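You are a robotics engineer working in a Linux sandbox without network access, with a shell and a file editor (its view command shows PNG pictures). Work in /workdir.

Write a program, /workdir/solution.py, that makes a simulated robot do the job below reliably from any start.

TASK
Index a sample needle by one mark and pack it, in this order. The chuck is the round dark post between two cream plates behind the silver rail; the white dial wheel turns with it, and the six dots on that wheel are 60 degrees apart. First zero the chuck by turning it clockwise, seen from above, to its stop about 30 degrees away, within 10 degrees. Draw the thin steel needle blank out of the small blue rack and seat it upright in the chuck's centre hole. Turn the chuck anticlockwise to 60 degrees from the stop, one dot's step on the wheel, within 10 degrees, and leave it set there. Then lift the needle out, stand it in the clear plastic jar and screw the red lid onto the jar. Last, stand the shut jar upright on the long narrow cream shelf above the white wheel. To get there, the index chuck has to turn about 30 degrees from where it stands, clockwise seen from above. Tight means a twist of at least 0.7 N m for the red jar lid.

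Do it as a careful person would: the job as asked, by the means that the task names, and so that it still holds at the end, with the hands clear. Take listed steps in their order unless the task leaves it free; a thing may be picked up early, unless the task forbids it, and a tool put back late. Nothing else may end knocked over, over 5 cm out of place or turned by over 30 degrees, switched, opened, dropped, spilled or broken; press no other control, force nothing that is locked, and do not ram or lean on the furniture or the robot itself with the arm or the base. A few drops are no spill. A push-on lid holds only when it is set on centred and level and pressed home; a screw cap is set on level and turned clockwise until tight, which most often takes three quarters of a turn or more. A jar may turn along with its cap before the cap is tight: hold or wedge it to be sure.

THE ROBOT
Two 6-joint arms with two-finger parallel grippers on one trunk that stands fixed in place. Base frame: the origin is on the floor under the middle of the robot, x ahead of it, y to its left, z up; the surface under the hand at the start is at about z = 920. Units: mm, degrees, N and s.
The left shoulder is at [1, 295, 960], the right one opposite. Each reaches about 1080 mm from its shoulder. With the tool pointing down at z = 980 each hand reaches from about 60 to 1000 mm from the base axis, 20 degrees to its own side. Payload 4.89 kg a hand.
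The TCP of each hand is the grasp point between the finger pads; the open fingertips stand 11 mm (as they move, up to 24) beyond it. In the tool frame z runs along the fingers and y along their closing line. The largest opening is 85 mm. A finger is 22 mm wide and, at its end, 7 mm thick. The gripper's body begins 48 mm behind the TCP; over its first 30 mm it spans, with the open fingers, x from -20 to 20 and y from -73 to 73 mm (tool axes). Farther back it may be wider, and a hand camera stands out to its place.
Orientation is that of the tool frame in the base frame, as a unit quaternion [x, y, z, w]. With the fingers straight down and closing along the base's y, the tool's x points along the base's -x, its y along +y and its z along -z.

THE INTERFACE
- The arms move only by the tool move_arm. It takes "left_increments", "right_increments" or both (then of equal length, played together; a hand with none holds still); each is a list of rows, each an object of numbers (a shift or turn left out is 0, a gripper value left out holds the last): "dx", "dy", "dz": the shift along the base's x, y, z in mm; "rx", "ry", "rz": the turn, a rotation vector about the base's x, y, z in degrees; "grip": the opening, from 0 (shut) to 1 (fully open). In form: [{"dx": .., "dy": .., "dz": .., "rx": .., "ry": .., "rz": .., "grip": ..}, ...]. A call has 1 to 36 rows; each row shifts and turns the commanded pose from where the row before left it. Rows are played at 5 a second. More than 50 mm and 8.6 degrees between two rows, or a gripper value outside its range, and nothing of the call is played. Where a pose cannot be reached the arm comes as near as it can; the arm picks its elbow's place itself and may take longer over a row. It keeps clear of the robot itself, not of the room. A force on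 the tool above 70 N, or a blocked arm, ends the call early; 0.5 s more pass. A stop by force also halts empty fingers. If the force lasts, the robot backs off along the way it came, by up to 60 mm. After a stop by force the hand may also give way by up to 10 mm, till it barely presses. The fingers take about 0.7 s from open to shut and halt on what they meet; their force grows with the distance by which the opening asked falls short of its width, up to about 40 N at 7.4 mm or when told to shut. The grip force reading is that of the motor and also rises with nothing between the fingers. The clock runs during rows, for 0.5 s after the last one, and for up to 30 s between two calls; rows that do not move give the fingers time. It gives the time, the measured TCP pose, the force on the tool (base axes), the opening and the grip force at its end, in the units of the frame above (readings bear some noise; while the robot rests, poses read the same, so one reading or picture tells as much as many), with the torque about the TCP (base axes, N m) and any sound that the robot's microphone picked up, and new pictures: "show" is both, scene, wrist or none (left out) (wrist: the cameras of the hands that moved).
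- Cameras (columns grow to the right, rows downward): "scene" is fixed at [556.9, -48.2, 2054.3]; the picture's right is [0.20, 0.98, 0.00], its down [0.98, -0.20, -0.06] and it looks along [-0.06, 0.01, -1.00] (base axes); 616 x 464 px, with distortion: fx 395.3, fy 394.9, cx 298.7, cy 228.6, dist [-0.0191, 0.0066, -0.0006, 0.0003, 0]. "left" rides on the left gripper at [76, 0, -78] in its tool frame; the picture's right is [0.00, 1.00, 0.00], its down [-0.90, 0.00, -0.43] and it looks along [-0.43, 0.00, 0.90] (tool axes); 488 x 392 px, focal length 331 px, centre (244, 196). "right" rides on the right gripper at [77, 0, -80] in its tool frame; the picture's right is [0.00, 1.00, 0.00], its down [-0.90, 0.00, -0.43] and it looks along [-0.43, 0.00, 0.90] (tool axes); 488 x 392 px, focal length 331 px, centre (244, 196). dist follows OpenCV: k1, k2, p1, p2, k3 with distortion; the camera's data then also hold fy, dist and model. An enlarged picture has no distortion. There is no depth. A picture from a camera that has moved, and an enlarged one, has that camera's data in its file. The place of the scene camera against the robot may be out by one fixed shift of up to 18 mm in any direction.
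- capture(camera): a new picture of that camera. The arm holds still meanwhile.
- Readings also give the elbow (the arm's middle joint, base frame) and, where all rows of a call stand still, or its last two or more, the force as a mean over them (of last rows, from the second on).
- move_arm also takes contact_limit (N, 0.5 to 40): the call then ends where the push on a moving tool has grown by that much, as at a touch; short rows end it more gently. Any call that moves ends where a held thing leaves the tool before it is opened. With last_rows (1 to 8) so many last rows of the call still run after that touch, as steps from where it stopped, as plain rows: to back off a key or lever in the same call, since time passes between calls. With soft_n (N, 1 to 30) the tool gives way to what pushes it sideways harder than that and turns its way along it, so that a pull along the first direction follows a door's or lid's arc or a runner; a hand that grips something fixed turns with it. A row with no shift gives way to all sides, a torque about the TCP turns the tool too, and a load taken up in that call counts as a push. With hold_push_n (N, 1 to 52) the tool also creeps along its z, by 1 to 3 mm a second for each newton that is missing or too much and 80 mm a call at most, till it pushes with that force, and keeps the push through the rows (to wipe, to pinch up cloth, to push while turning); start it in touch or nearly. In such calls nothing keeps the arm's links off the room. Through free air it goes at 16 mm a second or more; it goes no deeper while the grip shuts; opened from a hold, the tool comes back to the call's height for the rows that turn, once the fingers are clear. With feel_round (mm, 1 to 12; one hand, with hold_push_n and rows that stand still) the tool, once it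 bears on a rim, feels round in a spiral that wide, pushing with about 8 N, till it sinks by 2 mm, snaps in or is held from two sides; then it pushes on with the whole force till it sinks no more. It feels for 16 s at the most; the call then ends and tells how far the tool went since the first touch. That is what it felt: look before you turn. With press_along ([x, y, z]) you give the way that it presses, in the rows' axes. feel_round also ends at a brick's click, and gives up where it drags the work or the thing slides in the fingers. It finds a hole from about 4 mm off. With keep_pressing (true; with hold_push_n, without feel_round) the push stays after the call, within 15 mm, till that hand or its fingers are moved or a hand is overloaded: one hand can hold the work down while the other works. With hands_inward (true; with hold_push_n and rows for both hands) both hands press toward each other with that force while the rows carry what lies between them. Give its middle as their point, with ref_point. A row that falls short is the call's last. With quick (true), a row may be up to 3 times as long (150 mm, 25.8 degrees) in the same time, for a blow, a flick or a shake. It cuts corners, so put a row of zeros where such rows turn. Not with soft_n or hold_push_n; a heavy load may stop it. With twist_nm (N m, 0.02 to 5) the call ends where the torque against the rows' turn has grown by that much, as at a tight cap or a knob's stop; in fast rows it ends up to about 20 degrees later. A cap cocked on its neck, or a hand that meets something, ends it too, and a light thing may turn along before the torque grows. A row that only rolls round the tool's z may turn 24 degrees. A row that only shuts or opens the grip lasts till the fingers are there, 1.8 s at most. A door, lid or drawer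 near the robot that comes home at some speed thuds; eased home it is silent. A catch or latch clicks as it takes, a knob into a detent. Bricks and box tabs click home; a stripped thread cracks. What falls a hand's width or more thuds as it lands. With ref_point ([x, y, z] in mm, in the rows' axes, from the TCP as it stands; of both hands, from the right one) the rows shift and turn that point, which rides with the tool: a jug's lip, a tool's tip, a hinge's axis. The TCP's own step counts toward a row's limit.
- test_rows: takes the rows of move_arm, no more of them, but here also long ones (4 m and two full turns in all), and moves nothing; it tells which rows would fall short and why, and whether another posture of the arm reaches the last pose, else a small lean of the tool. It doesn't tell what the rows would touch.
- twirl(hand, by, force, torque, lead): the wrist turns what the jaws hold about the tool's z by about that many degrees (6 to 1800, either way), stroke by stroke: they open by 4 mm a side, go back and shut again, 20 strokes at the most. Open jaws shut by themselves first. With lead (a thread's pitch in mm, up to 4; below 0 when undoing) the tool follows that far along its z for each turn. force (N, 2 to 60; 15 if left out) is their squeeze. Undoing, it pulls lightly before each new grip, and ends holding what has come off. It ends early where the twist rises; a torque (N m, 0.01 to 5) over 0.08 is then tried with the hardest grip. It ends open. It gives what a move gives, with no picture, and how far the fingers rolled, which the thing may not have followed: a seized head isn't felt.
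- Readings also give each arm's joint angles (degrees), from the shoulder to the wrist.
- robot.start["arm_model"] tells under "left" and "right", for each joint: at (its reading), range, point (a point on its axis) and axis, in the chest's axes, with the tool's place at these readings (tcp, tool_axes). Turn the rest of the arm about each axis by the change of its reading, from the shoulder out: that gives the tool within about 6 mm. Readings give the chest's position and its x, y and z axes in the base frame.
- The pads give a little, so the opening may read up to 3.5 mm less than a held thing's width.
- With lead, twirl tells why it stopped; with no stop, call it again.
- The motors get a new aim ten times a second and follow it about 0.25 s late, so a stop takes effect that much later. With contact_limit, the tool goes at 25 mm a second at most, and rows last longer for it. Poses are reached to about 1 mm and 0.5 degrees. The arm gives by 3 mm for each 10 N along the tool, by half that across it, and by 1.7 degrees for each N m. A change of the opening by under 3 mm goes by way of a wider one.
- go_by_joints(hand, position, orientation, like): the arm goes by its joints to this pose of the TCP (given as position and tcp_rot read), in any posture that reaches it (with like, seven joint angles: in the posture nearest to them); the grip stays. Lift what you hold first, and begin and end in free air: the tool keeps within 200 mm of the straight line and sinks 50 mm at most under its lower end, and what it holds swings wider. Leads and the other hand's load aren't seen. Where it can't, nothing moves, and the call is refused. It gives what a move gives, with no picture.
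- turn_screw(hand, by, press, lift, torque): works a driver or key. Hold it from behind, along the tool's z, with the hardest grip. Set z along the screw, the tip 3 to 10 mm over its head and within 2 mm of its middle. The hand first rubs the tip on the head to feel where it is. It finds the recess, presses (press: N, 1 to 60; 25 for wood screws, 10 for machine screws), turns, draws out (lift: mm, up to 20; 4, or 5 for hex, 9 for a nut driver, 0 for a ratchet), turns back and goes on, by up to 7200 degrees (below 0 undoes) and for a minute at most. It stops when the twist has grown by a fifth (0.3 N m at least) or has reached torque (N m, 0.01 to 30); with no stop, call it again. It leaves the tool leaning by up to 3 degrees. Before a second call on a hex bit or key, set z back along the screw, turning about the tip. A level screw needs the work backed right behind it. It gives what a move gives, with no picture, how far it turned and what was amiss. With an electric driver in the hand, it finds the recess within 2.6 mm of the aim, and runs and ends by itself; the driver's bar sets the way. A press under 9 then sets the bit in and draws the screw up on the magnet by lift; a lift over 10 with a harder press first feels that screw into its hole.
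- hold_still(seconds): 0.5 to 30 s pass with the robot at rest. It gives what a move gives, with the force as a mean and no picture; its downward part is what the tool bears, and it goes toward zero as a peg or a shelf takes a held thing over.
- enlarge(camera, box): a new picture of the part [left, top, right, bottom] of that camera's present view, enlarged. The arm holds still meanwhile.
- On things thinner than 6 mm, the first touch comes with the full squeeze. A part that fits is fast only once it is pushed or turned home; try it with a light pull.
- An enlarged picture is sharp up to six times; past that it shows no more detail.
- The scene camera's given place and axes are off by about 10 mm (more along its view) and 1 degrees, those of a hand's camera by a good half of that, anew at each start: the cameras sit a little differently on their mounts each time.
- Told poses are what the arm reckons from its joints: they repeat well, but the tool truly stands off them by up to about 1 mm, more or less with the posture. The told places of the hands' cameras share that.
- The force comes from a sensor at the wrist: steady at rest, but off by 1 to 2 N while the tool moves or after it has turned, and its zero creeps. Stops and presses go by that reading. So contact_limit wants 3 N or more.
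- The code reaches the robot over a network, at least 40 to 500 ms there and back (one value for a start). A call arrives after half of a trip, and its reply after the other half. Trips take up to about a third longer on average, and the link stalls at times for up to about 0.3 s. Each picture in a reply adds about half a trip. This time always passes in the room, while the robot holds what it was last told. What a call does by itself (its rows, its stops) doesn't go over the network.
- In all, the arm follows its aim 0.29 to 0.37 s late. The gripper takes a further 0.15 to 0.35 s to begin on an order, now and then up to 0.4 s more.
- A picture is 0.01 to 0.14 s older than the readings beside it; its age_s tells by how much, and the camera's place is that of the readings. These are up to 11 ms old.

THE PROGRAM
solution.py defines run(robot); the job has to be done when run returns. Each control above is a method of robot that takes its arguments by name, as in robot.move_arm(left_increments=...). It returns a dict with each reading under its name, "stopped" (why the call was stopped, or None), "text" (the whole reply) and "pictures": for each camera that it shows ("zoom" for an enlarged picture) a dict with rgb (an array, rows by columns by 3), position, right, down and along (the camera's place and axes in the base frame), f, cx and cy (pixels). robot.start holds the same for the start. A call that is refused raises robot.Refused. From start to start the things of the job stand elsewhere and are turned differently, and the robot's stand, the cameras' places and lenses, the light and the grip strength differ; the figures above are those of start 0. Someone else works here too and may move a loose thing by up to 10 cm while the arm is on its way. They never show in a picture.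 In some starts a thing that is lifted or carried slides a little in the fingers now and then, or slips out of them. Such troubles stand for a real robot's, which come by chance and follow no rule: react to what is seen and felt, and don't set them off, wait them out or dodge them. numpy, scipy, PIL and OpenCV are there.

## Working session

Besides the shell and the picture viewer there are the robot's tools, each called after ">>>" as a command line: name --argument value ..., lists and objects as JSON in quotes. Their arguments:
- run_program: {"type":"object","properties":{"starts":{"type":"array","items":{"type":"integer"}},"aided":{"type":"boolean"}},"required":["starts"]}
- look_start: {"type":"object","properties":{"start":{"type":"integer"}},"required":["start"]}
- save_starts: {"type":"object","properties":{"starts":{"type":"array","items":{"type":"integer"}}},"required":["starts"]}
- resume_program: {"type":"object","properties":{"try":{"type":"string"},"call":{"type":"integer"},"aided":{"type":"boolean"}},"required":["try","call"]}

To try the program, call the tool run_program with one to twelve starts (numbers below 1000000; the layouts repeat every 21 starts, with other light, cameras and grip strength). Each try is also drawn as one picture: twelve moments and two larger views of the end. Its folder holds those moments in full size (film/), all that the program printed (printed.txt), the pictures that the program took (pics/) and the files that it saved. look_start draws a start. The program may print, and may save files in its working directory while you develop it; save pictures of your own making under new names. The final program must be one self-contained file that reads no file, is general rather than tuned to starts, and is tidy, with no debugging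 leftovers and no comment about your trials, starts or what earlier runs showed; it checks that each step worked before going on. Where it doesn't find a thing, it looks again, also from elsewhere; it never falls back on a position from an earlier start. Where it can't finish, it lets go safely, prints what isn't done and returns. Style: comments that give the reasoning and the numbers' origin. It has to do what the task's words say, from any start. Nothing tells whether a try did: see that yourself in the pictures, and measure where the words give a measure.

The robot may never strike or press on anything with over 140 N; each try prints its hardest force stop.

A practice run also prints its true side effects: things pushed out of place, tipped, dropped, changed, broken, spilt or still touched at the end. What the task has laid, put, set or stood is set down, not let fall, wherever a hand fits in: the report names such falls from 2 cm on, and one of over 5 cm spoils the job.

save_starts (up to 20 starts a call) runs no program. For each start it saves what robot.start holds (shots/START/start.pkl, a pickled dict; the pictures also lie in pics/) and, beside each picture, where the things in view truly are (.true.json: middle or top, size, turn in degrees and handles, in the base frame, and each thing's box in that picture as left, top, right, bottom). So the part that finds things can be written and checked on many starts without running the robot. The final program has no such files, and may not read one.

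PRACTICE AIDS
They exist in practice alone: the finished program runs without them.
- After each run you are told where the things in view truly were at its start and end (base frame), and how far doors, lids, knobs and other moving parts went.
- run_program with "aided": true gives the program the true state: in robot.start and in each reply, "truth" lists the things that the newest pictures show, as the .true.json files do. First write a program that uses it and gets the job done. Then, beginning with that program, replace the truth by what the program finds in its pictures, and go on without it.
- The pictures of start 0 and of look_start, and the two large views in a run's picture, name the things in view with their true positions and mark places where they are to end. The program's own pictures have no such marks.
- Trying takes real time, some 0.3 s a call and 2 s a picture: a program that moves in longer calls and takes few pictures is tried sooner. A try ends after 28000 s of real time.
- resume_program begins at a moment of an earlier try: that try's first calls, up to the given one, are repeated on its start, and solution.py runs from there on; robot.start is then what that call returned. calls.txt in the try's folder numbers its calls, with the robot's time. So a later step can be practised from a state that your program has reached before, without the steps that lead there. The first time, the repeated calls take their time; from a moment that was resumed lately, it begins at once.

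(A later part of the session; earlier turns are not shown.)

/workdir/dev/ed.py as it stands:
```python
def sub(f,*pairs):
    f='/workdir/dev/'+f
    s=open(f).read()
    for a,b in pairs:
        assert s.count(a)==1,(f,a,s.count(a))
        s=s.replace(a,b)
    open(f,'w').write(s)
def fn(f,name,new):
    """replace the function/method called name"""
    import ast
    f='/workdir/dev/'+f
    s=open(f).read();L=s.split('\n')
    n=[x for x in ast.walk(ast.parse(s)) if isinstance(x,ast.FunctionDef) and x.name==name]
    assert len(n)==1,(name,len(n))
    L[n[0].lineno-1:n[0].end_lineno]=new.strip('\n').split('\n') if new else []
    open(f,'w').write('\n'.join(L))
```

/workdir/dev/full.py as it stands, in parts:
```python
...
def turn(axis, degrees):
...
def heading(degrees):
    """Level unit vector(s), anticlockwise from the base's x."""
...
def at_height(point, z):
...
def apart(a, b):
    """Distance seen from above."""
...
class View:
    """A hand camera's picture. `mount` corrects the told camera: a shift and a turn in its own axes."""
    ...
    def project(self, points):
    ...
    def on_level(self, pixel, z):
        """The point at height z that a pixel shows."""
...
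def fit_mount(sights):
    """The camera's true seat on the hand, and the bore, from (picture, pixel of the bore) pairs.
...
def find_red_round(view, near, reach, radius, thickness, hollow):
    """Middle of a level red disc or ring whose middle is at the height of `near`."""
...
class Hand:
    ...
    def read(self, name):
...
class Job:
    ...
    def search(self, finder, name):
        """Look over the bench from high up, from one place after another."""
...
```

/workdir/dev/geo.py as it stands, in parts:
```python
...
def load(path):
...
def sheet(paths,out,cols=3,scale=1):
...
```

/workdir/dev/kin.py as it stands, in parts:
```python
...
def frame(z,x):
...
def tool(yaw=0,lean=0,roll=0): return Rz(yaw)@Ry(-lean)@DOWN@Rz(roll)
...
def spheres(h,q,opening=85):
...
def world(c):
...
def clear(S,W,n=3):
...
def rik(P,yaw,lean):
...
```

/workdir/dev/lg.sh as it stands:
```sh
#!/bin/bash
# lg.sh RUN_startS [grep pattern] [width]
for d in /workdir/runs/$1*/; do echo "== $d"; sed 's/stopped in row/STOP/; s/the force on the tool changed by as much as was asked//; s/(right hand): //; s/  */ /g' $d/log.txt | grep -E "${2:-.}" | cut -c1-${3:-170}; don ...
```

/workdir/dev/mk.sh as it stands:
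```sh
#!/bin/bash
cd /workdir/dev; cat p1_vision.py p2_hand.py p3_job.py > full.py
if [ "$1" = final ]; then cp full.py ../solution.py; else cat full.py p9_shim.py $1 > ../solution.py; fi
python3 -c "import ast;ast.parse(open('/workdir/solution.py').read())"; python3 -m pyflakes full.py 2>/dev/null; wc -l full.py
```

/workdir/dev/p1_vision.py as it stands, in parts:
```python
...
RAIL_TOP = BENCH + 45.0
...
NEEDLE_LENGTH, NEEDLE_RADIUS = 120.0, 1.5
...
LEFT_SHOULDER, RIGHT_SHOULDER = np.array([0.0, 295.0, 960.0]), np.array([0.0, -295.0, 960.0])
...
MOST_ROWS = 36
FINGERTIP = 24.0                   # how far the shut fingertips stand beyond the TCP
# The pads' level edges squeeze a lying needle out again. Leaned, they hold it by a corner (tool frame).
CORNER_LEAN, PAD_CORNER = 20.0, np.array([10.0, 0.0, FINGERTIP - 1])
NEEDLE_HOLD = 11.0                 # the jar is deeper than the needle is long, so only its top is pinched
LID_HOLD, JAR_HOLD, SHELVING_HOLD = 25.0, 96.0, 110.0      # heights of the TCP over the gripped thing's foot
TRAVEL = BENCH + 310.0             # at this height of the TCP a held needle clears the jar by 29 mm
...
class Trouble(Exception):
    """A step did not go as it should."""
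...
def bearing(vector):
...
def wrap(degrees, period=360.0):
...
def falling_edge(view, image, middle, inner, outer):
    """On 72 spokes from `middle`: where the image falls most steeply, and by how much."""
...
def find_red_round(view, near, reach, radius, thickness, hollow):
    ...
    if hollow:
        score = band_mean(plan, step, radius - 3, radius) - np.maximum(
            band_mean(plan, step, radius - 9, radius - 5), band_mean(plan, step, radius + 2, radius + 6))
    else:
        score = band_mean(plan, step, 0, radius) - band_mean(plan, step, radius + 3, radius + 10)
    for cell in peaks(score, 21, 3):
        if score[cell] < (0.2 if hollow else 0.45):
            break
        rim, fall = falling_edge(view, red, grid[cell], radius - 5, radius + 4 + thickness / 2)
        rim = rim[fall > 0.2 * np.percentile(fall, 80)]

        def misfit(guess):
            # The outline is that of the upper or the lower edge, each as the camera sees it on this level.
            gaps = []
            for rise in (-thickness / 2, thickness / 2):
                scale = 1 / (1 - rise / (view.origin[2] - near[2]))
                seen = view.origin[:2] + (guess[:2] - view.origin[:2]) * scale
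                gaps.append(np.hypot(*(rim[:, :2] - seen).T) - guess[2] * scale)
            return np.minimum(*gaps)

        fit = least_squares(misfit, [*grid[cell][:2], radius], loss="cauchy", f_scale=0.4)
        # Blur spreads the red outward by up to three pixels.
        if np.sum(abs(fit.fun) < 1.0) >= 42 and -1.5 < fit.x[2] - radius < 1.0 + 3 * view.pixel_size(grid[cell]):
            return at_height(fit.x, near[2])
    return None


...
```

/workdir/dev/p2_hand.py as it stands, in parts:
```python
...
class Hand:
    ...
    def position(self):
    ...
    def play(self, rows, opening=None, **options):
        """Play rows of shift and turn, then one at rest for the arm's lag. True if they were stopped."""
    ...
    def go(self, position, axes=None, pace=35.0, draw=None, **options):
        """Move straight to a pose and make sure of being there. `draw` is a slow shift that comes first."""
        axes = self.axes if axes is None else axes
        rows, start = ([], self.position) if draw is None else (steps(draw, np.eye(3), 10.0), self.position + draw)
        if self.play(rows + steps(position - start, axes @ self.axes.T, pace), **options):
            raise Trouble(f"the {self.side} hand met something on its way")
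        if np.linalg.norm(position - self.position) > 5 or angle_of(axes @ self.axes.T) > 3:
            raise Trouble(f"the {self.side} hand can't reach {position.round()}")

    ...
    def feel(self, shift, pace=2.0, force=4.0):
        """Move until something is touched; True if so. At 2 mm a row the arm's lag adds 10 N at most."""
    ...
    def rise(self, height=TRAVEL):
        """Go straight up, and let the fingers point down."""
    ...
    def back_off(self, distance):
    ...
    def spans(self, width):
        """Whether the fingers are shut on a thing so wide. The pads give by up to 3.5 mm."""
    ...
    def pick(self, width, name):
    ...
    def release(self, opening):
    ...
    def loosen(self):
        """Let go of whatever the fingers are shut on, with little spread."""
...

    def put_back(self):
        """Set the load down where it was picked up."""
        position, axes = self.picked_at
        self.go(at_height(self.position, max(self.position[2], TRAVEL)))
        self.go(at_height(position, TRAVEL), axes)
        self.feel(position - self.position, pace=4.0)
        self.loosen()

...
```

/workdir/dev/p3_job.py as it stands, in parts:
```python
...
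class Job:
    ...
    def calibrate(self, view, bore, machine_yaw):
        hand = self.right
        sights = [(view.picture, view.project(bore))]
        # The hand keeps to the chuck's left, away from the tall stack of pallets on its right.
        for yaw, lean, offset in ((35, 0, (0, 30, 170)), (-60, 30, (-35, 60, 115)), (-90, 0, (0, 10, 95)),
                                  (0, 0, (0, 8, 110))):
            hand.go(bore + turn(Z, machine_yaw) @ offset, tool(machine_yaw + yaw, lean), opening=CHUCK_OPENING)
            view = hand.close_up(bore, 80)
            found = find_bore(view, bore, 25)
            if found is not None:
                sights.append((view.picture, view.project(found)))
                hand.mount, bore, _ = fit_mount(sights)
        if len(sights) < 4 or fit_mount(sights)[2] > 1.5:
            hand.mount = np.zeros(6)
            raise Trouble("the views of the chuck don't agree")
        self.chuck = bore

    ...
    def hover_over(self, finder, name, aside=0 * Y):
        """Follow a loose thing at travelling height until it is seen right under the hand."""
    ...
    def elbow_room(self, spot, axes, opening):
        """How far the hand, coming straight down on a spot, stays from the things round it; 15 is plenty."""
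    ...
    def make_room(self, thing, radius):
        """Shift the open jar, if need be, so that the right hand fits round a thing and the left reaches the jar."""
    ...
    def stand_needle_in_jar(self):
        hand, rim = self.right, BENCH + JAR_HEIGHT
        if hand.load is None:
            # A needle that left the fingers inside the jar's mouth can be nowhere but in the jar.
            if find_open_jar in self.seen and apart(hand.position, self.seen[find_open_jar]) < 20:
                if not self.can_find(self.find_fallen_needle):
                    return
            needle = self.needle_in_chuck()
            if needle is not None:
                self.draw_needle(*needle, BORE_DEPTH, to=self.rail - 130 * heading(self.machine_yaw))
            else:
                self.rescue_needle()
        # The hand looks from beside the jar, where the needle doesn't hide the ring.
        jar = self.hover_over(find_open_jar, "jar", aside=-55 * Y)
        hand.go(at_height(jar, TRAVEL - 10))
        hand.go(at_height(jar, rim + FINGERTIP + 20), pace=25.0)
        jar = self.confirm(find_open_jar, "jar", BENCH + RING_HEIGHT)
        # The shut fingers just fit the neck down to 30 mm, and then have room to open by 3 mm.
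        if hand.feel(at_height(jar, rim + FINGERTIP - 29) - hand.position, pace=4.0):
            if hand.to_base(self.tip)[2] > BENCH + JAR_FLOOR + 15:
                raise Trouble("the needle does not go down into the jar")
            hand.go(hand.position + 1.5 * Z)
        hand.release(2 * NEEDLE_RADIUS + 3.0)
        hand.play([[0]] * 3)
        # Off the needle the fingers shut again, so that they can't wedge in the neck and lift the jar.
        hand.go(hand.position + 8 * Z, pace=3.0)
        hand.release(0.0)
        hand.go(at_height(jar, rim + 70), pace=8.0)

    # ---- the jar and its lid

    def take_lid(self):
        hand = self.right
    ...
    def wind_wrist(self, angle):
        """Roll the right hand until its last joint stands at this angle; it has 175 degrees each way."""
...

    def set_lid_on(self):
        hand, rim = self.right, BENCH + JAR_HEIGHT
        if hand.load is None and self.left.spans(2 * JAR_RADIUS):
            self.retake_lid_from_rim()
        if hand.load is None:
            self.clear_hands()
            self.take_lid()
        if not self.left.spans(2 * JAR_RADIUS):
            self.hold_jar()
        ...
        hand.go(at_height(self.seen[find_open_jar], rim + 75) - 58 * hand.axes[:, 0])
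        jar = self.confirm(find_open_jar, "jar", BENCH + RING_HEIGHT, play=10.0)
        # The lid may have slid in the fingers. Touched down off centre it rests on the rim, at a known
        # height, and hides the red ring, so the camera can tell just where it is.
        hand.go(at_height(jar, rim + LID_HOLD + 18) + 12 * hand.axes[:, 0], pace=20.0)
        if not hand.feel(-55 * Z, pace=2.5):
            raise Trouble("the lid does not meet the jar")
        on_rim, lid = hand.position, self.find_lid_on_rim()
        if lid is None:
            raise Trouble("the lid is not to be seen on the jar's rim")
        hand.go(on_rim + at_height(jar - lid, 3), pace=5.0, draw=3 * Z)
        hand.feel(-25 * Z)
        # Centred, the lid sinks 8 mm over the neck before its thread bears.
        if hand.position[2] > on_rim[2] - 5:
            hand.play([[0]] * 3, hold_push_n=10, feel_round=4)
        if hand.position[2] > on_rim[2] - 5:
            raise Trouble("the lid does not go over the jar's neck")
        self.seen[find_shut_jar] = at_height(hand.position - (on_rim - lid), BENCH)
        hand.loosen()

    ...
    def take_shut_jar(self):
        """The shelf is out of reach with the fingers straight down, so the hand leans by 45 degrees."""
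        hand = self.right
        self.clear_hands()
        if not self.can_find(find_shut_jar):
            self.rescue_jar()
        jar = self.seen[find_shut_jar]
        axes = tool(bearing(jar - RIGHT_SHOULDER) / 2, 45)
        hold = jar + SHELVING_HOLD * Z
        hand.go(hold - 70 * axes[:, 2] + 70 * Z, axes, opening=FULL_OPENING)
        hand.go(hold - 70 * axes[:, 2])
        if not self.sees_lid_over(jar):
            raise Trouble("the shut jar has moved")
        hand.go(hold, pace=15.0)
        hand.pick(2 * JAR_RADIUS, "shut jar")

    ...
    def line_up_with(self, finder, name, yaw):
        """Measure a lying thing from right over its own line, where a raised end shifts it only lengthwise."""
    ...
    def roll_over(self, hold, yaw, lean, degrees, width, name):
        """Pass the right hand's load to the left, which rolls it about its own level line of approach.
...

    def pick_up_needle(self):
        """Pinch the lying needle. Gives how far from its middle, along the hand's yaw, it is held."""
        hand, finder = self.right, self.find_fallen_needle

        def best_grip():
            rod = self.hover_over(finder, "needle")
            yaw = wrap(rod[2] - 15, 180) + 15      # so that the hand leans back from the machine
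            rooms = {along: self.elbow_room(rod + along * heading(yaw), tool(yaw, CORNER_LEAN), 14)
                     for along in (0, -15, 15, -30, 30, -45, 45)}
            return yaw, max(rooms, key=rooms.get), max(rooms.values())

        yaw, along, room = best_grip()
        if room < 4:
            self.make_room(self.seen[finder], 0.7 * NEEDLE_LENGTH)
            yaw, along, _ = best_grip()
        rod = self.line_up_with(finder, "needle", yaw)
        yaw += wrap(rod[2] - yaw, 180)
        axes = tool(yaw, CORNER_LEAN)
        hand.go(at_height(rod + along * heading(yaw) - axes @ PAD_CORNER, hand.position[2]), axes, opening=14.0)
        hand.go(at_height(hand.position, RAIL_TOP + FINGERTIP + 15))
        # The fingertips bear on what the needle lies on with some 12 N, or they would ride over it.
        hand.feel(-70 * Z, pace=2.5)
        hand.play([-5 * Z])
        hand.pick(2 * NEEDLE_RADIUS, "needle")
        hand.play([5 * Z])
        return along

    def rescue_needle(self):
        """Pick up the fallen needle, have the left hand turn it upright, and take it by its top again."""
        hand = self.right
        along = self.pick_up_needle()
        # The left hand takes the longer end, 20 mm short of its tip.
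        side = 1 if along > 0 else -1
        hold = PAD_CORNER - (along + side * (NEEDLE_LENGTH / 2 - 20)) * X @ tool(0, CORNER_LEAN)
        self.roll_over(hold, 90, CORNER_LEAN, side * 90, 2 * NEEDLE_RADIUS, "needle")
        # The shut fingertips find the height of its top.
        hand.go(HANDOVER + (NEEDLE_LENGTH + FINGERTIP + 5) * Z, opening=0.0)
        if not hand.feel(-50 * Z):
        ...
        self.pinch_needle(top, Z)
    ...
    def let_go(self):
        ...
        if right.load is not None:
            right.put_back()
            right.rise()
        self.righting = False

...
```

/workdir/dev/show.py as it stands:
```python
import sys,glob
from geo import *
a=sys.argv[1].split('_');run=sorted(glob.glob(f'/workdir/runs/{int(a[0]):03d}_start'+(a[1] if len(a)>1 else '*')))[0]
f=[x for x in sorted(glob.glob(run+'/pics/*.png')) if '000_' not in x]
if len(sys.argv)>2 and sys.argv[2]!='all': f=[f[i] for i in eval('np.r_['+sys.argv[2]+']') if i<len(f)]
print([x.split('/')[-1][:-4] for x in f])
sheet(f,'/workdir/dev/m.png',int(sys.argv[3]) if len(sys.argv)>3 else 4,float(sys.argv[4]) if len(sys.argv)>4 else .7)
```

```bash
cd /workdir/dev; ./lg.sh 033 "set_lid_on>feel|lid_on_rim|sank|set_lid_on r.*STOP" 130 | cut -c1-120 | sed 's/set_lid_on//; s/Mz.*j6//' ; ./lg.sh 033_start4220 . 130| sed -n 1,45p | grep -E "find_|read_chuck "; python3 - <<'E'
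import pickle,glob
for d in sorted(glob.glob('/workdir/runs/033*')):
    s=pickle.load(open(d+'/state.pkl','rb'));a,seen,hs=pickle.loads(s[max(s)])
    print(d[-4:],hs[1]['mount'].round(1),a['chuck'].round(1))
E
```

```text
== /workdir/runs/033_start4202/
130 219.7s >feel r [ 361.7 -25.5 1093.8] F[0.4 0. 1.5]  -156 STOP 10 
131 >find_lid_on_rim capture
 = find_lid_on_rim [ 362.3 -26.5 1075.5]
133 223.8s >feel r [ 349.4 -27.8 1085. ] F[-1. -0.4 0.9]  -155 STOP 9 
== /workdir/runs/033_start4203/
136 262.9s >feel r [ 344.4 -25.4 1091.8] F[0.4 0.5 1.1]  -156 STOP 10 
137 >find_lid_on_rim capture
 = find_lid_on_rim [ 343.2 -26.6 1075.5]
139 267.7s >feel r [ 334. -27.2 1083.3] F[-1.2 0.2 0.7]  -156 STOP 8 
== /workdir/runs/033_start4204/
120 227.9s >feel r [ 438.5 -11.5 1092.5] F[0. 0.3 0.6]  -158 STOP 10 
121 >find_lid_on_rim capture
 = find_lid_on_rim None
127 237.8s >feel r [ 437.5 -10.9 1092.6] F[-0.1 0.6 1.2]  -165 STOP 10 
128 >find_lid_on_rim capture
 = find_lid_on_rim [ 437.5 -11.2 1075.5]
130 241.8s >feel r [ 426.4 -13.7 1092.8] F[-0.9 0.2 0.4]  -164 STOP 5 
131 249.4s  r [ 430.7 -13.4 1084. ] F[-0.2 0.1 0.3]  -165 STOP 4 it sank and bears again, or is
== /workdir/runs/033_start4209/
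129 248.8s >feel r [ 438.2 95.8 1094. ] F[0.3 0.1 0.4]  -159 STOP 10 
130 >find_lid_on_rim capture
 = find_lid_on_rim [ 438.6 94.6 1075.5]
132 253.7s >feel r [ 426.5 93. 1085.1] F[-0.3 0. 0.7]  -158 STOP 9 
== /workdir/runs/033_start4210/
118 218.3s >feel r [ 444.6 56.2 1093. ] F[0.9 0. 1.6]  -159 STOP 10 
119 >find_lid_on_rim capture
 = find_lid_on_rim [ 445. 55.5 1075.5]
121 222.8s >feel r [ 432.8 52. 1084.5] F[-0.2 -0.5 0.7]  -158 STOP 9 
== /workdir/runs/033_start4211/
129 218.0s >feel r [ 433.5 -271. 1093. ] F[ 0. -0.1 0.3]  -155 STOP 10 
130 >find_lid_on_rim capture
 = find_lid_on_rim [ 433.3 -269.8 1075.5]
132 222.0s >feel r [ 422.4 -267.4 1084.7] F[ 0.3 -0.1 0.6]  -155 STOP 8 
== /workdir/runs/033_start4214/
117 212.5s >feel r [ 466.5 -59.7 1093.1] F[ 0.4 -1.1 1.2]  -157 STOP 10 
118 >find_lid_on_rim capture
 = find_lid_on_rim [ 467.9 -60. 1075.5]
120 216.9s >feel r [ 452.6 -59.8 1085. ] F[-0.1 -0.2 0.3]  -156 STOP 9 
== /workdir/runs/033_start4216/
130 234.8s >feel r [ 493.2 -124. 1092.9] F[ 0.4 -0.2 1.2]  -156 STOP 10 
131 >find_lid_on_rim capture
 = find_lid_on_rim [ 494. -124.7 1075.5]
133 239.1s >feel r [ 481.2 -122.5 1084.4] F[-0.6 0. 0.6]  -156 STOP 8 
== /workdir/runs/033_start4217/
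129 253.2s >feel r [ 489.7 -64.9 1092.7] F[ 0.3 -0.4 0.7]  -157 STOP 11 
130 >find_lid_on_rim capture
 = find_lid_on_rim [ 489.7 -65.5 1075.5]
132 258.0s >feel r [ 476.9 -64.9 1084.4] F[-0.5 -0.3 0.6]  -156 STOP 8 
== /workdir/runs/033_start4218/
121 272.0s >feel r [ 417.5 18.2 1091.9] F[0. 0.4 1.1]  -158 STOP 10 
122 >find_lid_on_rim capture
 = find_lid_on_rim [ 419.4 18.5 1075.5]
124 276.8s >feel r [ 403.8 15.8 1091.9] F[-0.3 -0.5 1.6]  -157 STOP 4 
125 280.6s  r [ 402.9 16. 1083.3] F[-0.3 -0.2 1.7]  -157 STOP 4 it sank and bears again, or i
== /workdir/runs/033_start4219/
133 233.6s >feel r [ 411.3 47.7 1087.4] F[-0.3 0.5 0.8]  -158 STOP 12 
134 >find_lid_on_rim capture
 = find_lid_on_rim [ 411.6 48.8 1075.5]
136 237.8s >feel r [ 399.2 43.4 1079. ] F[-0.8 0.6 0.2]  -158 STOP 8 
== /workdir/runs/033_start4220/
126 252.0s >feel r [ 479.1 103.6 1093.6] F[0.4 0. 0.9]  -159 STOP 10 
127 >find_lid_on_rim capture
 = find_lid_on_rim None
133 262.7s >feel r [ 478.8 105. 1093.6] F[0.2 0.1 1.3]  -165 STOP 9 
134 >find_lid_on_rim capture
 = find_lid_on_rim None
140 273.4s >feel r [ 478.2 105.2 1093.8] F[ 0.3 -0.4 1.3]  -165 STOP 9 
141 >find_lid_on_rim capture
 = find_lid_on_rim None
147 284.3s >feel r [ 478.6 104.3 1093.5] F[0.7 0. 1.6]  -165 STOP 10 
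148 >find_lid_on_rim capture
 = find_lid_on_rim None
154 294.9s >feel r [ 479.3 104.6 1093.6] F[0.4 0. 1.4]  -165 STOP 9 
155 >find_lid_on_rim capture
 = find_lid_on_rim None
3 12.8s find_machine r [ 590.1 -49.9 1279.6] F[-0.1 0.5 -0.5] Mz -0.04 o85.1 j6 25 
4 find_machine capture
 find_shelf ([ 807.5 36.3 1078. ] 0.00) [0.6s]
 find_plate_pairs ([ 680.8 -139.5 1039. ] [1230.8 -43.5 1039. ] [1246.8 74.5 1039. ]) 
5 find_machine enlarge
 find_bore None 
6 find_machine enlarge
 find_bore None 
7 find_machine enlarge
 find_bore None 
8 17.7s find_machine r [ 639.6 -80.1 1300.5] F[-0.3 0.5 -0.7] Mz -0.05 o85.1 j6 20 
9 find_machine capture
 find_shelf ([ 802.3 13.9 1078. ] 0.00) [0.6s]
 find_plate_pairs ([ 687.6 -137.9 1039. ] [ 683.6 -137.9 1039. ] [ 685.6 -137.9 1039. ]) 
10 find_machine enlarge
 find_bore [ 679.5 -136. 1039. ] 
11 21.9s find_machine>calibrate r [ 679.1 -106.3 1209.4] F[-0.1 0. -0.2] Mz 0.0 o68.4 j6 -19 
12 find_machine>calibrate enlarge
 find_bore [ 684.9 -134. 1039. ] 
13 26.6s find_machine>calibrate r [ 645.9 -68.2 1153.1] F[0.8 0.1 1. ] Mz -0.03 o68.0 j6 90 
14 find_machine>calibrate enlarge
 find_bore [ 691.5 -132.1 1038.9] 
15 29.7s find_machine>calibrate r [ 683.6 -123.5 1134.7] F[1.3 0.7 1.2] Mz 0.05 o68.4 j6 104 
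16 find_machine>calibrate enlarge
 find_bore [ 684. -133.6 1039.1] 
17 34.3s find_machine>calibrate r [ 683.2 -126. 1148. ] F[ 0.4 0.1 -0.2] Mz 0.0 o68.4 j6 14 
18 find_machine>calibrate enlarge
 find_bore [ 683.8 -133.4 1039. ] 
 find_shelf ([ 801.8 10.5 1078. ] 0.00) [0.6s]
19 find_machine capture
 find_rail [ 599.8 -133.6 965. ] 
20 39.2s zero_chuck>read_chuck r [ 684.3 -133.4 1174.7] F[1. 0.8 0.6] Mz 0.03 o68.4 j6 74 
21 zero_chuck>read_chuck enlarge
 = read_chuck 60.00
4202 [-8.6 -2.4  3.5  0.1 -0.2  0.1] [ 685.6 -134.2 1039.3]
4203 [ 5.4  4.9 -7.2  0.2 -0.4 -0. ] [ 684.8 -184.1 1038.7]
4204 [ 0.3 -2.3 -7.7  0.2 -0.6 -0.3] [ 684.9 -133.1 1038.9]
4209 [ 4.6  5.6 -0.2 -0.3 -0.2 -0.2] [ 685.2 -134.  1039. ]
4210 [ 2.3 -2.9  3.6 -0.2  0.1 -0.2] [ 684.9 -133.7 1038.9]
4211 [ 0.5 -4.5 -0.1  0.  -0.5 -0.3] [ 685.6 -131.7 1038.8]
4214 [-4.5  1.2 -1.1  0.2  0.   0.2] [ 685.8 -133.1 1038.9]
4216 [ 1.7 -0.6  0.3  0.1 -0.   0.3] [ 684.7 -183.1 1038.1]
4217 [ 2.8 -5.3  3.7 -0.1  0.3 -0. ] [ 685.5 -133.8 1039.3]
4218 [-4.1  6.5  7.4 -0.5  0.2 -0.2] [ 737.  -183.8 1039.4]
4219 [ 4.4 -2.3 -2.8  0.2  0.1  0. ] [ 685.3 -132.5 1039. ]
4220 [-2.3 -4.5 12.2 -0.4  0.4  0.3] [ 683.8 -133.6 1039.1]
```

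```bash
cd /workdir/dev; ./lg.sh 033_start4204 "find_open_jar|grip l|^13[0-9] " 130; cat > tv6.py <<'E'
import full as F,pickle,glob,re,json,sys
from geo import *
np.set_printoptions(precision=1,suppress=True)
ims=[]
ls=F.least_squares
def spy(*a,**k):
    r=ls(*a,**k);print('   fit',r.x,(abs(r.fun)<1).sum(),len(r.fun));return r
F.least_squares=spy
for d in sorted(glob.glob('/workdir/runs/033*')):
    L=open(d+'/log.txt').read().split('\n');s=pickle.load(open(d+'/state.pkl','rb'))
    calls=[l for l in L if re.match(r'\d+ .*(capture|enlarge)$',l)]
    f=[x for x in sorted(glob.glob(d+'/pics/*.png')) if '000_' not in x]
    i=[k for k,l in enumerate(calls) if 'find_lid_on_rim' in l][0]
    a,seen,hs=pickle.loads(s[int(calls[i].split()[0])-1])
    v=F.View(load(f[i]),hs[1]['mount']);near=seen['find_open_jar']+155.5*F.Z
    print(d[-4:],[l for l in L if 'set_lid_on>feel' in l][0][28:55])
    r=F.find_red_round(v,near,35,25.5,15,False)
    im=v.picture['rgb'].copy()
    p=np.array([float(x) for x in re.search(r'\[(.*?)\]',[l for l in L if 'set_lid_on>feel' in l][0]).group(1).split()])
    for z in (1068,1083):
        for q in v.project(F.at_height(p,z)+25.5*F.heading(np.arange(0,360,6.))): cv2.circle(im,(int(q[0]),int(q[1])),1,(0,255,0),-1)
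    ims+=[im[150:,100:400]]
sheet(ims,'m.png',4,1.3)
E
python3 tv6.py
```

```text
== /workdir/runs/033_start4204/
 find_open_jar [428.9 -11.2 920. ] 
 find_open_jar [430. -12.8 920. ] 
 find_open_jar [429.9 -11. 920. ] 
 find_open_jar [429.3 -11.6 920. ] 
 find_open_jar [429.5 -13.1 920. ] 
 find_open_jar [429.4 -13.1 920. ] 
115 215.2s hold_jar>grip l [ 422. -6.6 1016.8] F[0.2 1. 2.2] Mz -0.09 o59.6 j6 -2 
 find_open_jar [426.3 -14. 920. ] 
 find_open_jar [426. -14.4 920. ] 
130 241.8s set_lid_on>feel r [ 426.4 -13.7 1092.8] F[-0.9 0.2 0.4] Mz 0.02 o50.7 j6 -164 STOP 5 
131 249.4s set_lid_on r [ 430.7 -13.4 1084. ] F[-0.2 0.1 0.3] Mz 0.0 o50.7 j6 -165 STOP 4 it sank and bears again, or is held from
132 251.3s set_lid_on>release r [ 430.7 -13.4 1084. ] F[-0.4 0.2 -0.3] Mz 0.0 o59.6 j6 -165 
133 252.6s wind_wrist>twist r [ 430.7 -13.4 1084. ] F[-0.7 -0.1 0. ] Mz 0.03 o59.6 j6 -165 
134 254.1s screw_down>regrip_lid r [ 430.4 -13.5 1075.5] F[ 0.2 -0.1 0.3] Mz 0.0 o59.6 j6 -165 
135 256.7s regrip_lid>grip r [ 430.6 -13.8 1076.2] F[-0.3 0.7 -0.6] Mz -0.01 o50.7 j6 -165 
136 264.0s screw_down>twist r [ 428.9 -13.9 1074.2] F[-5.5 -5. 8. ] Mz -0.09 o50.7 j6 15 
137 272.2s screw_down>twist r [ 429.3 -13.3 1073.4] F[-3.3 -4.2 7.1] Mz 0.12 o50.7 j6 82 
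138 274.2s screw_down>twist r [ 429.6 -13.3 1073.4] F[-0.2 -5. 3.4] Mz -0.21 o50.7 j6 90 STOP 5 the torque grew by the amount aske
139 275.9s regrip_lid>release r [ 429.6 -13.3 1073.5] F[ 0.7 -5.5 2.8] Mz -0.22 o60.5 j6 90 
4202  [ 361.7 -25.5 1093.8] F[0.
   fit [362.3 -26.5  26.2] 51 71
4203  [ 344.4 -25.4 1091.8] F[0.
   fit [343.2 -26.6  25.4] 49 71
4204  [ 438.5 -11.5 1092.5] F[0.
   fit [438.1 -11.6  23.8] 49 72
4209  [ 438.2 95.8 1094. ] F[0.3
   fit [438.6  94.6  25. ] 48 69
4210  [ 444.6 56.2 1093. ] F[0.9
   fit [445.   55.5  25.2] 48 71
4211  [ 433.5 -271. 1093. ] F[ 0
   fit [ 433.3 -269.8   25.8] 50 70
4214  [ 466.5 -59.7 1093.1] F[ 0
   fit [467.9 -60.   25.6] 48 69
4216  [ 493.2 -124. 1092.9] F[ 0
   fit [ 494.  -124.7   25.1] 50 72
4217  [ 489.7 -64.9 1092.7] F[ 0
   fit [489.7 -65.5  26.1] 52 71
4218  [ 417.5 18.2 1091.9] F[0. 
   fit [419.4  18.5  26.2] 55 69
4219  [ 411.3 47.7 1087.4] F[-0.
   fit [411.6  48.8  25.5] 46 70
4220  [ 479.1 103.6 1093.6] F[0.
   fit [474.1 101.9  30.5] 39 48
```

View /workdir/dev/m.png

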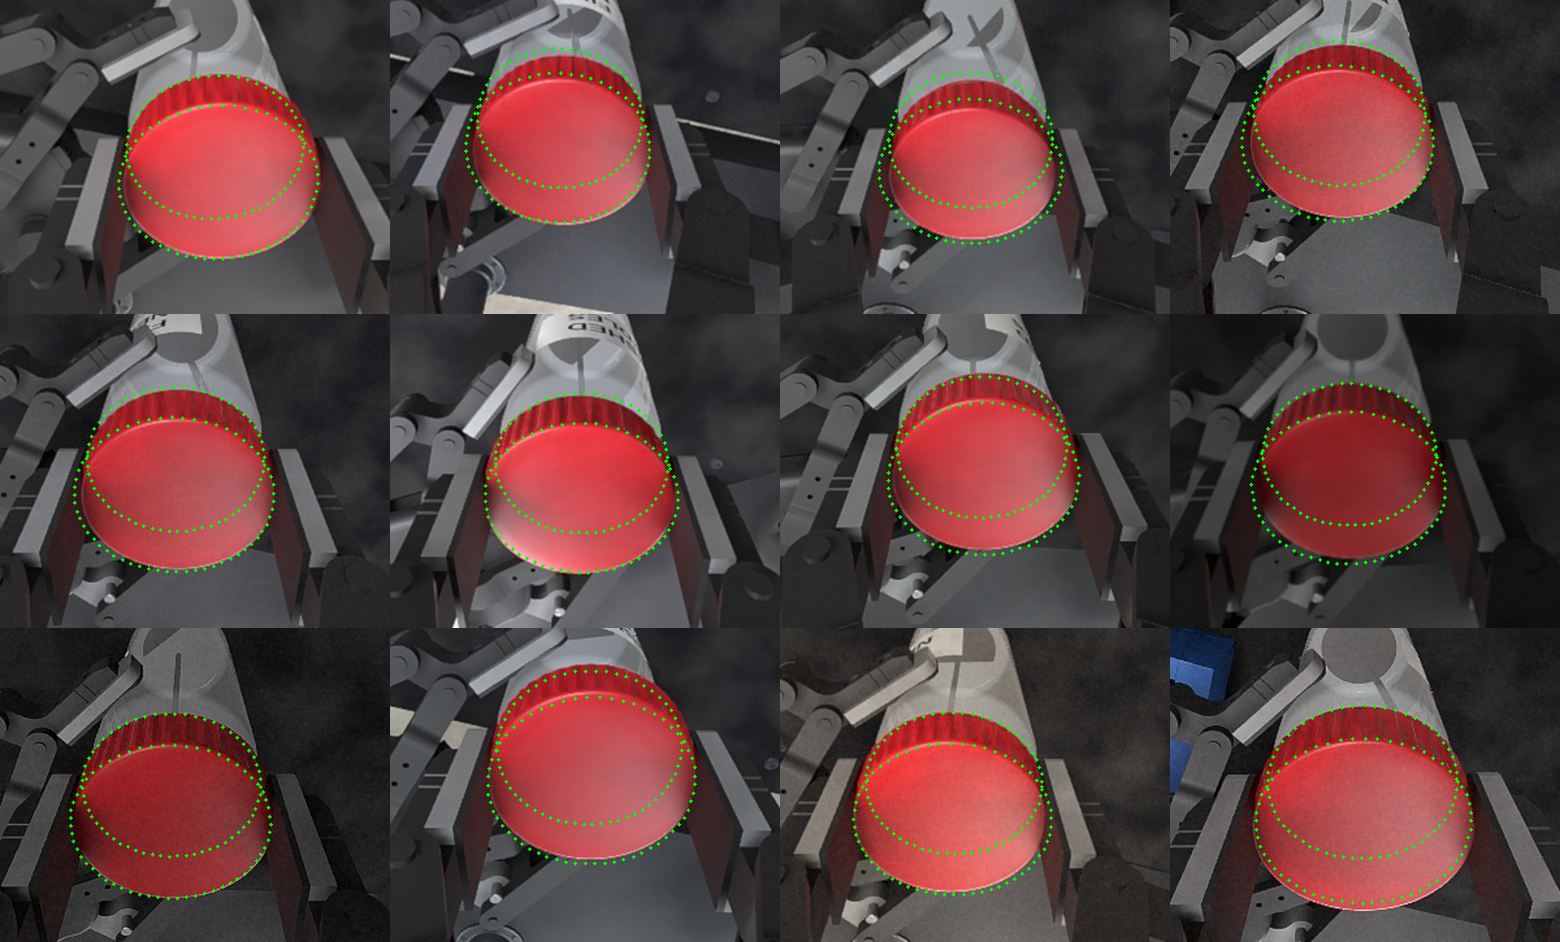

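```bash
cd /workdir/dev; cat > cal.py <<'E'
import full as F,numpy as np
from full import *
from kin import rik,spheres,clear,world
np.set_printoptions(precision=2,suppress=True)
rng=np.random.default_rng(0)
CA=np.array([[0,1,0],[-.9026,0,-.4305],[-.4305,0,.9026]]).T
def pic(P,A):
    C=A@CA;return dict(position=P+A@[77,0,-80],right=C[:,0],down=C[:,1],along=C[:,2],f=331,cx=244,cy=196)
bore=np.array([685,-133,1039.])
old=[(35,0,(0,30,170)),(-60,30,(-35,60,115)),(-90,0,(0,10,95)),(0,0,(0,8,110))]
sets={'old':old,
 'A':old[:3]+[(0,25,(40,8,100))]+old[3:],
 'B':old[:3]+[(-45,10,(75,25,90)),(0,25,(40,8,100)),(0,0,(20,75,110))]+old[3:],
 'C':[(35,0,(0,30,170)),(0,0,(10,85,105)),(0,25,(50,8,95)),(-60,30,(-35,60,115)),(-90,0,(-80,10,95)),(-90,0,(0,10,95))],
 'D':[(35,0,(0,30,170)),(0,0,(10,85,105)),(0,25,(50,8,95)),(-60,30,(-35,60,115)),(-90,0,(-80,10,95)),(-90,0,(55,10,95)),(0,0,(0,8,110))],
 'E':[(35,0,(0,30,170)),(0,0,(10,85,105)),(0,25,(50,8,95)),(-60,30,(-35,60,115)),(-135,0,(-60,10,95)),(-90,0,(55,10,95)),(0,0,(0,8,110))],
}
for n,S in sets.items():
    E=[]
    for t in range(200):
        m=np.r_[rng.normal(0,3.7,3),rng.normal(0,.35,3)]
        poses=[(np.array([590,-50,1280.]),tool(0,28))]+[(bore+o,tool(y,l)) for y,l,o in S]
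        e0=rng.normal(0,.3,3)
        sights=[(pic(P,A),View(pic(P+rng.normal(0,.35,3)+A@e0,turn(rng.normal(0,.04,3),1)@A),m).project(bore)) for P,A in poses]
        mm,b,r=fit_mount(sights)
        e=[]
        for tgt in ((-58,0,-91),(0,0,-20),(0,0,-65),(0,0,-310)):
            p=pic(np.zeros(3),tool());e.append(apart(View(p,mm).on_level(View(p,m).project(np.array(tgt,float)),tgt[2]),tgt))
        E.append([*e,abs(mm[2]-m[2]),apart(b,bore),r])
    print(n,np.sqrt(np.mean(np.square(E),0)),np.max(E,0))
for c in ((685,-133),(735,-183)):
  for y,l,o in sets['D']+sets['E'][4:5]:
    q,e=rik(np.r_[c,1039]+o,y,l);print(y,l,o,round(e),q[6].round(),clear(spheres('right',q,68),world(c),2))
E
python3 cal.py
```

```text
old [0.94 1.09 0.78 1.04 2.37 0.41 0.39] [2.34 2.41 1.99 2.85 8.51 1.13 0.84]
A [0.68 0.95 0.74 0.99 1.13 0.44 0.4 ] [1.6  2.68 1.69 2.52 3.85 1.37 0.88]
B [0.6  0.85 0.69 0.89 0.78 0.39 0.56] [1.85 2.8  2.34 2.23 3.27 0.9  0.98]
C [0.57 0.88 0.71 0.85 0.76 0.41 0.51] [1.41 2.   1.85 2.66 2.02 1.05 1.13]
D [0.58 0.84 0.7  0.91 0.67 0.34 0.56] [1.26 1.86 1.57 2.06 1.8  0.84 1.17]
E [0.52 0.82 0.65 0.89 0.72 0.31 0.57] [1.31 2.26 1.81 2.27 2.36 0.83 1.07]
35 0 (0, 30, 170) 0 -19.0 [('pallets/finger', 72), ('pallets/cam', 102)]
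0 0 (10, 85, 105) 0 20.0 [('shelf/finger', 71), ('plateL/finger', 79)]
0 25 (50, 8, 95) 0 14.0 [('pallets/finger', 37), ('shelf/finger', 43)]
-60 30 (-35, 60, 115) 0 89.0 [('plateL/finger', 86), ('shelf/finger', 92)]
-90 0 (-80, 10, 95) 0 106.0 [('pallets/box', 54), ('plateL/finger', 75)]
-90 0 (55, 10, 95) 0 103.0 [('shelf/finger', 37), ('pallets/box', 48)]
0 0 (0, 8, 110) 0 14.0 [('pallets/finger', 39), ('pallets/body', 68)]
-135 0 (-60, 10, 95) 0 151.0 [('pallets/finger', 50), ('pallets/body', 72)]
35 0 (0, 30, 170) 0 -24.0 [('pallets/finger', 72), ('pallets/cam', 102)]
0 0 (10, 85, 105) 0 15.0 [('shelf/finger', 71), ('plateL/finger', 79)]
0 25 (50, 8, 95) 0 9.0 [('pallets/finger', 37), ('shelf/finger', 43)]
-60 30 (-35, 60, 115) 0 83.0 [('plateL/finger', 86), ('shelf/finger', 92)]
-90 0 (-80, 10, 95) 0 101.0 [('pallets/box', 54), ('plateL/finger', 75)]
-90 0 (55, 10, 95) 0 99.0 [('shelf/finger', 37), ('pallets/box', 48)]
0 0 (0, 8, 110) 0 9.0 [('pallets/finger', 39), ('pallets/body', 68)]
-135 0 (-60, 10, 95) 0 145.0 [('pallets/finger', 50), ('pallets/body', 72)]
```

```bash
cd /workdir/dev; python3 - <<'E'
from ed import *
sub('p1_vision.py',
("""        rim, fall = falling_edge(view, red, grid[cell], radius - 5, radius + 4 + thickness / 2)
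""","""        # Seen at a slant, the side adds to the outline.
        slant = (apart(view.origin, grid[cell]) + radius) / (view.origin[2] - near[2])
        rim, fall = falling_edge(view, red, grid[cell], radius - 5, radius + 4 + thickness * max(slant, 0.5))
"""),
("""        # Blur spreads the red outward by up to three pixels.
        if np.sum(abs(fit.fun) < 1.0) >= 42 and -1.5 <""","""        # Fingers may hide a third of the outline, and blur spreads the red outward by up to three pixels.
        if np.sum(abs(fit.fun) < 1.0) >= 40 and -2.0 <"""),
("FINGERTIP = 24.0 ","WRIST = 242.0                      # how far the wrist's middle joint lies behind the TCP\nFINGERTIP = 24.0 "),
("""# The pads' level edges squeeze a lying needle out again. Leaned, they hold it by a corner (tool frame).
CORNER_LEAN, PAD_CORNER = 20.0, np.array([10.0, 0.0, FINGERTIP - 1])
""",""))
sub('p2_hand.py',("""        rows, start = ([], self.position)""","""        # The nearer the wrist comes to the shoulder, the farther the elbow swings out.
        # At 280 mm the right one can touch the control panel that hangs beside it.
        if self.side == "right" and apart(position - WRIST * axes[:, 2], RIGHT_SHOULDER) < 292:
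            raise Trouble(f"the right elbow has no room with the hand at {position.round()}")
        rows, start = ([], self.position)"""))
fn('p2_hand.py','put_back','')
sub('p3_job.py',
("""        for yaw, lean, offset in ((35, 0, (0, 30, 170)), (-60, 30, (-35, 60, 115)), (-90, 0, (0, 10, 95)),
                                  (0, 0, (0, 8, 110))):
""","""        # The bore shows in all parts of the picture, or a shift along the view could not be told.
        for yaw, lean, offset in ((35, 0, (0, 30, 170)), (0, 0, (10, 85, 105)), (0, 25, (50, 8, 95)),
                                  (-60, 30, (-35, 60, 115)), (-90, 0, (-80, 10, 95)), (-90, 0, (55, 10, 110)),
                                  (0, 0, (0, 8, 110))):
"""),
("len(sights) < 4","len(sights) < 6"),
("""        # The shut fingers just fit the neck down to 30 mm, and then have room to open by 3 mm.
        if hand.feel(at_height(jar, rim + FINGERTIP - 29)""","""        # The fingers fit 27 mm down the neck with room to open by 5 mm. The needle then has 8 mm to go.
        if hand.feel(at_height(jar, rim + FINGERTIP - 27)"""),
("""        hand.release(2 * NEEDLE_RADIUS + 3.0)
        hand.play([[0]] * 3)
""","""        hand.release(2 * NEEDLE_RADIUS + 5.0)
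"""),
("""        hand.go(at_height(jar, rim + 70), pace=8.0)
""","""        hand.go(at_height(jar, rim + 70), pace=8.0)
        if hand.spans(2 * NEEDLE_RADIUS):
            hand.load = 2 * NEEDLE_RADIUS
            raise Trouble("the needle has stayed in the fingers")
"""),
("""        if lid is None:
            raise Trouble("the lid is not to be seen on the jar's rim")
""","""        lid = on_rim if lid is None else lid
"""),
("feel_round=4","feel_round=5"),
("""        axes = tool(bearing(jar - RIGHT_SHOULDER) / 2, 45)
""","""        # Coming from the left keeps the wrist away from its own shoulder, and yet short of the other arm.
        axes = tool(1.5 * bearing(jar - RIGHT_SHOULDER) - 85, 45)
"""),
("""            right.put_back()
            right.rise()
""","""            position, axes = right.picked_at
            right.go(at_height(right.position, max(right.position[2], TRAVEL)))
            self.wind_wrist(right.read("joint angles")[0])
            right.go(at_height(position, TRAVEL), axes)
            right.feel(position - right.position, pace=4.0)
            right.loosen()
            right.back_off(70)
"""))
fn('p3_job.py','pick_up_needle','''    def pick_up_needle(self):
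        """Pinch the lying needle. Gives the hand's lean, and the needle's middle in the tool frame."""
        hand, finder = self.right, self.find_fallen_needle

        def best_grip():
            rod = self.hover_over(finder, "needle")
            # The pads' level edges squeeze so thin a thing out again, while their corners hold it.
            # So the hand leans: back from the machine, or forward where the shoulder is near.
            yaw, lean = wrap(rod[2] - 15, 180) + 15, 20 if apart(rod, RIGHT_SHOULDER) > 430 else -20
            rooms = {along: self.elbow_room(rod + along * heading(yaw), tool(yaw, lean), 14)
                     for along in np.sign(lean) * np.array([-5, -15, 15, -30, 30, -45, 45])}
            return yaw, lean, max(rooms, key=rooms.get), max(rooms.values())

        yaw, lean, along, room = best_grip()
        if room < 4:
            self.make_room(self.seen[finder], 0.7 * NEEDLE_LENGTH)
            yaw, lean, along, _ = best_grip()
        rod = self.line_up_with(finder, "needle", yaw)
        yaw += wrap(rod[2] - yaw, 180)
        axes, corner = tool(yaw, lean), np.array([np.sign(lean) * 10, 0, FINGERTIP - 1])
        hand.go(at_height(rod + along * heading(yaw) - axes @ corner, hand.position[2]), axes, opening=14.0)
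        hand.go(at_height(hand.position, RAIL_TOP + FINGERTIP + 15))
        # The fingertips bear on what the needle lies on with some 12 N, or they would ride over it.
        hand.feel(-70 * Z, pace=2.5)
        hand.play([-5 * Z])
        hand.pick(2 * NEEDLE_RADIUS, "needle")
        hand.play([5 * Z])
        return lean, corner - along * heading(yaw) @ axes, np.sign(along)
''')
sub('p3_job.py',("""Gives the hand's lean, and the needle's middle in the tool frame.""","""Gives the hand's lean, the needle's middle (tool frame) and its longer side."""),
("""        along = self.pick_up_needle()
""","""        lean, middle, side = self.pick_up_needle()
"""),("""        side = 1 if along > 0 else -1
        hold = PAD_CORNER - (along + side * (NEEDLE_LENGTH / 2 - 20)) * X @ tool(0, CORNER_LEAN)
        self.roll_over(hold, 90, CORNER_LEAN, side""","""        hold = middle - side * (NEEDLE_LENGTH / 2 - 20) * X @ tool(0, lean)
        self.roll_over(hold, 90, lean, side"""))
E
./mk.sh; python3 tv6.py 2>&1 | paste - - ; sed -n '/def loosen/,/def look/p' p2_hand.py; python3 show.py 33_4220 0:6 3 1
```

```text
1326 full.py
4202  [ 361.7 -25.5 1093.8] F[0.	   fit [362.4 -26.5  26.2] 48 72
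4203  [ 344.4 -25.4 1091.8] F[0.	   fit [343.1 -26.5  25.5] 47 72
4204  [ 438.5 -11.5 1092.5] F[0.	   fit [438.1 -11.7  23.8] 47 72
4209  [ 438.2 95.8 1094. ] F[0.3	   fit [438.6  94.7  24.9] 48 72
4210  [ 444.6 56.2 1093. ] F[0.9	   fit [445.   55.5  25.2] 45 72
4211  [ 433.5 -271. 1093. ] F[ 0	   fit [ 433.3 -269.8   25.9] 50 72
4214  [ 466.5 -59.7 1093.1] F[ 0	   fit [467.9 -59.9  25.6] 47 72
4216  [ 493.2 -124. 1092.9] F[ 0	   fit [ 494.  -124.6   25.1] 47 72
4217  [ 489.7 -64.9 1092.7] F[ 0	   fit [489.7 -65.4  26.1] 48 72
4218  [ 417.5 18.2 1091.9] F[0. 	   fit [419.4  18.4  26.2] 52 72
4219  [ 411.3 47.7 1087.4] F[-0.	   fit [411.6  49.   25.6] 46 72
4220  [ 479.1 103.6 1093.6] F[0.	   fit [477.5 103.   27.4] 51 70
    def loosen(self):
        """Let go of whatever the fingers are shut on, with little spread."""
        if self.read("grip_force") > 10 and self.read("opening") > 1:
            self.release(min(self.read("opening") + 9, FULL_OPENING))


    def look(self):
['005_right', '007_zoom', '008_zoom', '009_zoom', '011_right', '012_zoom']
```

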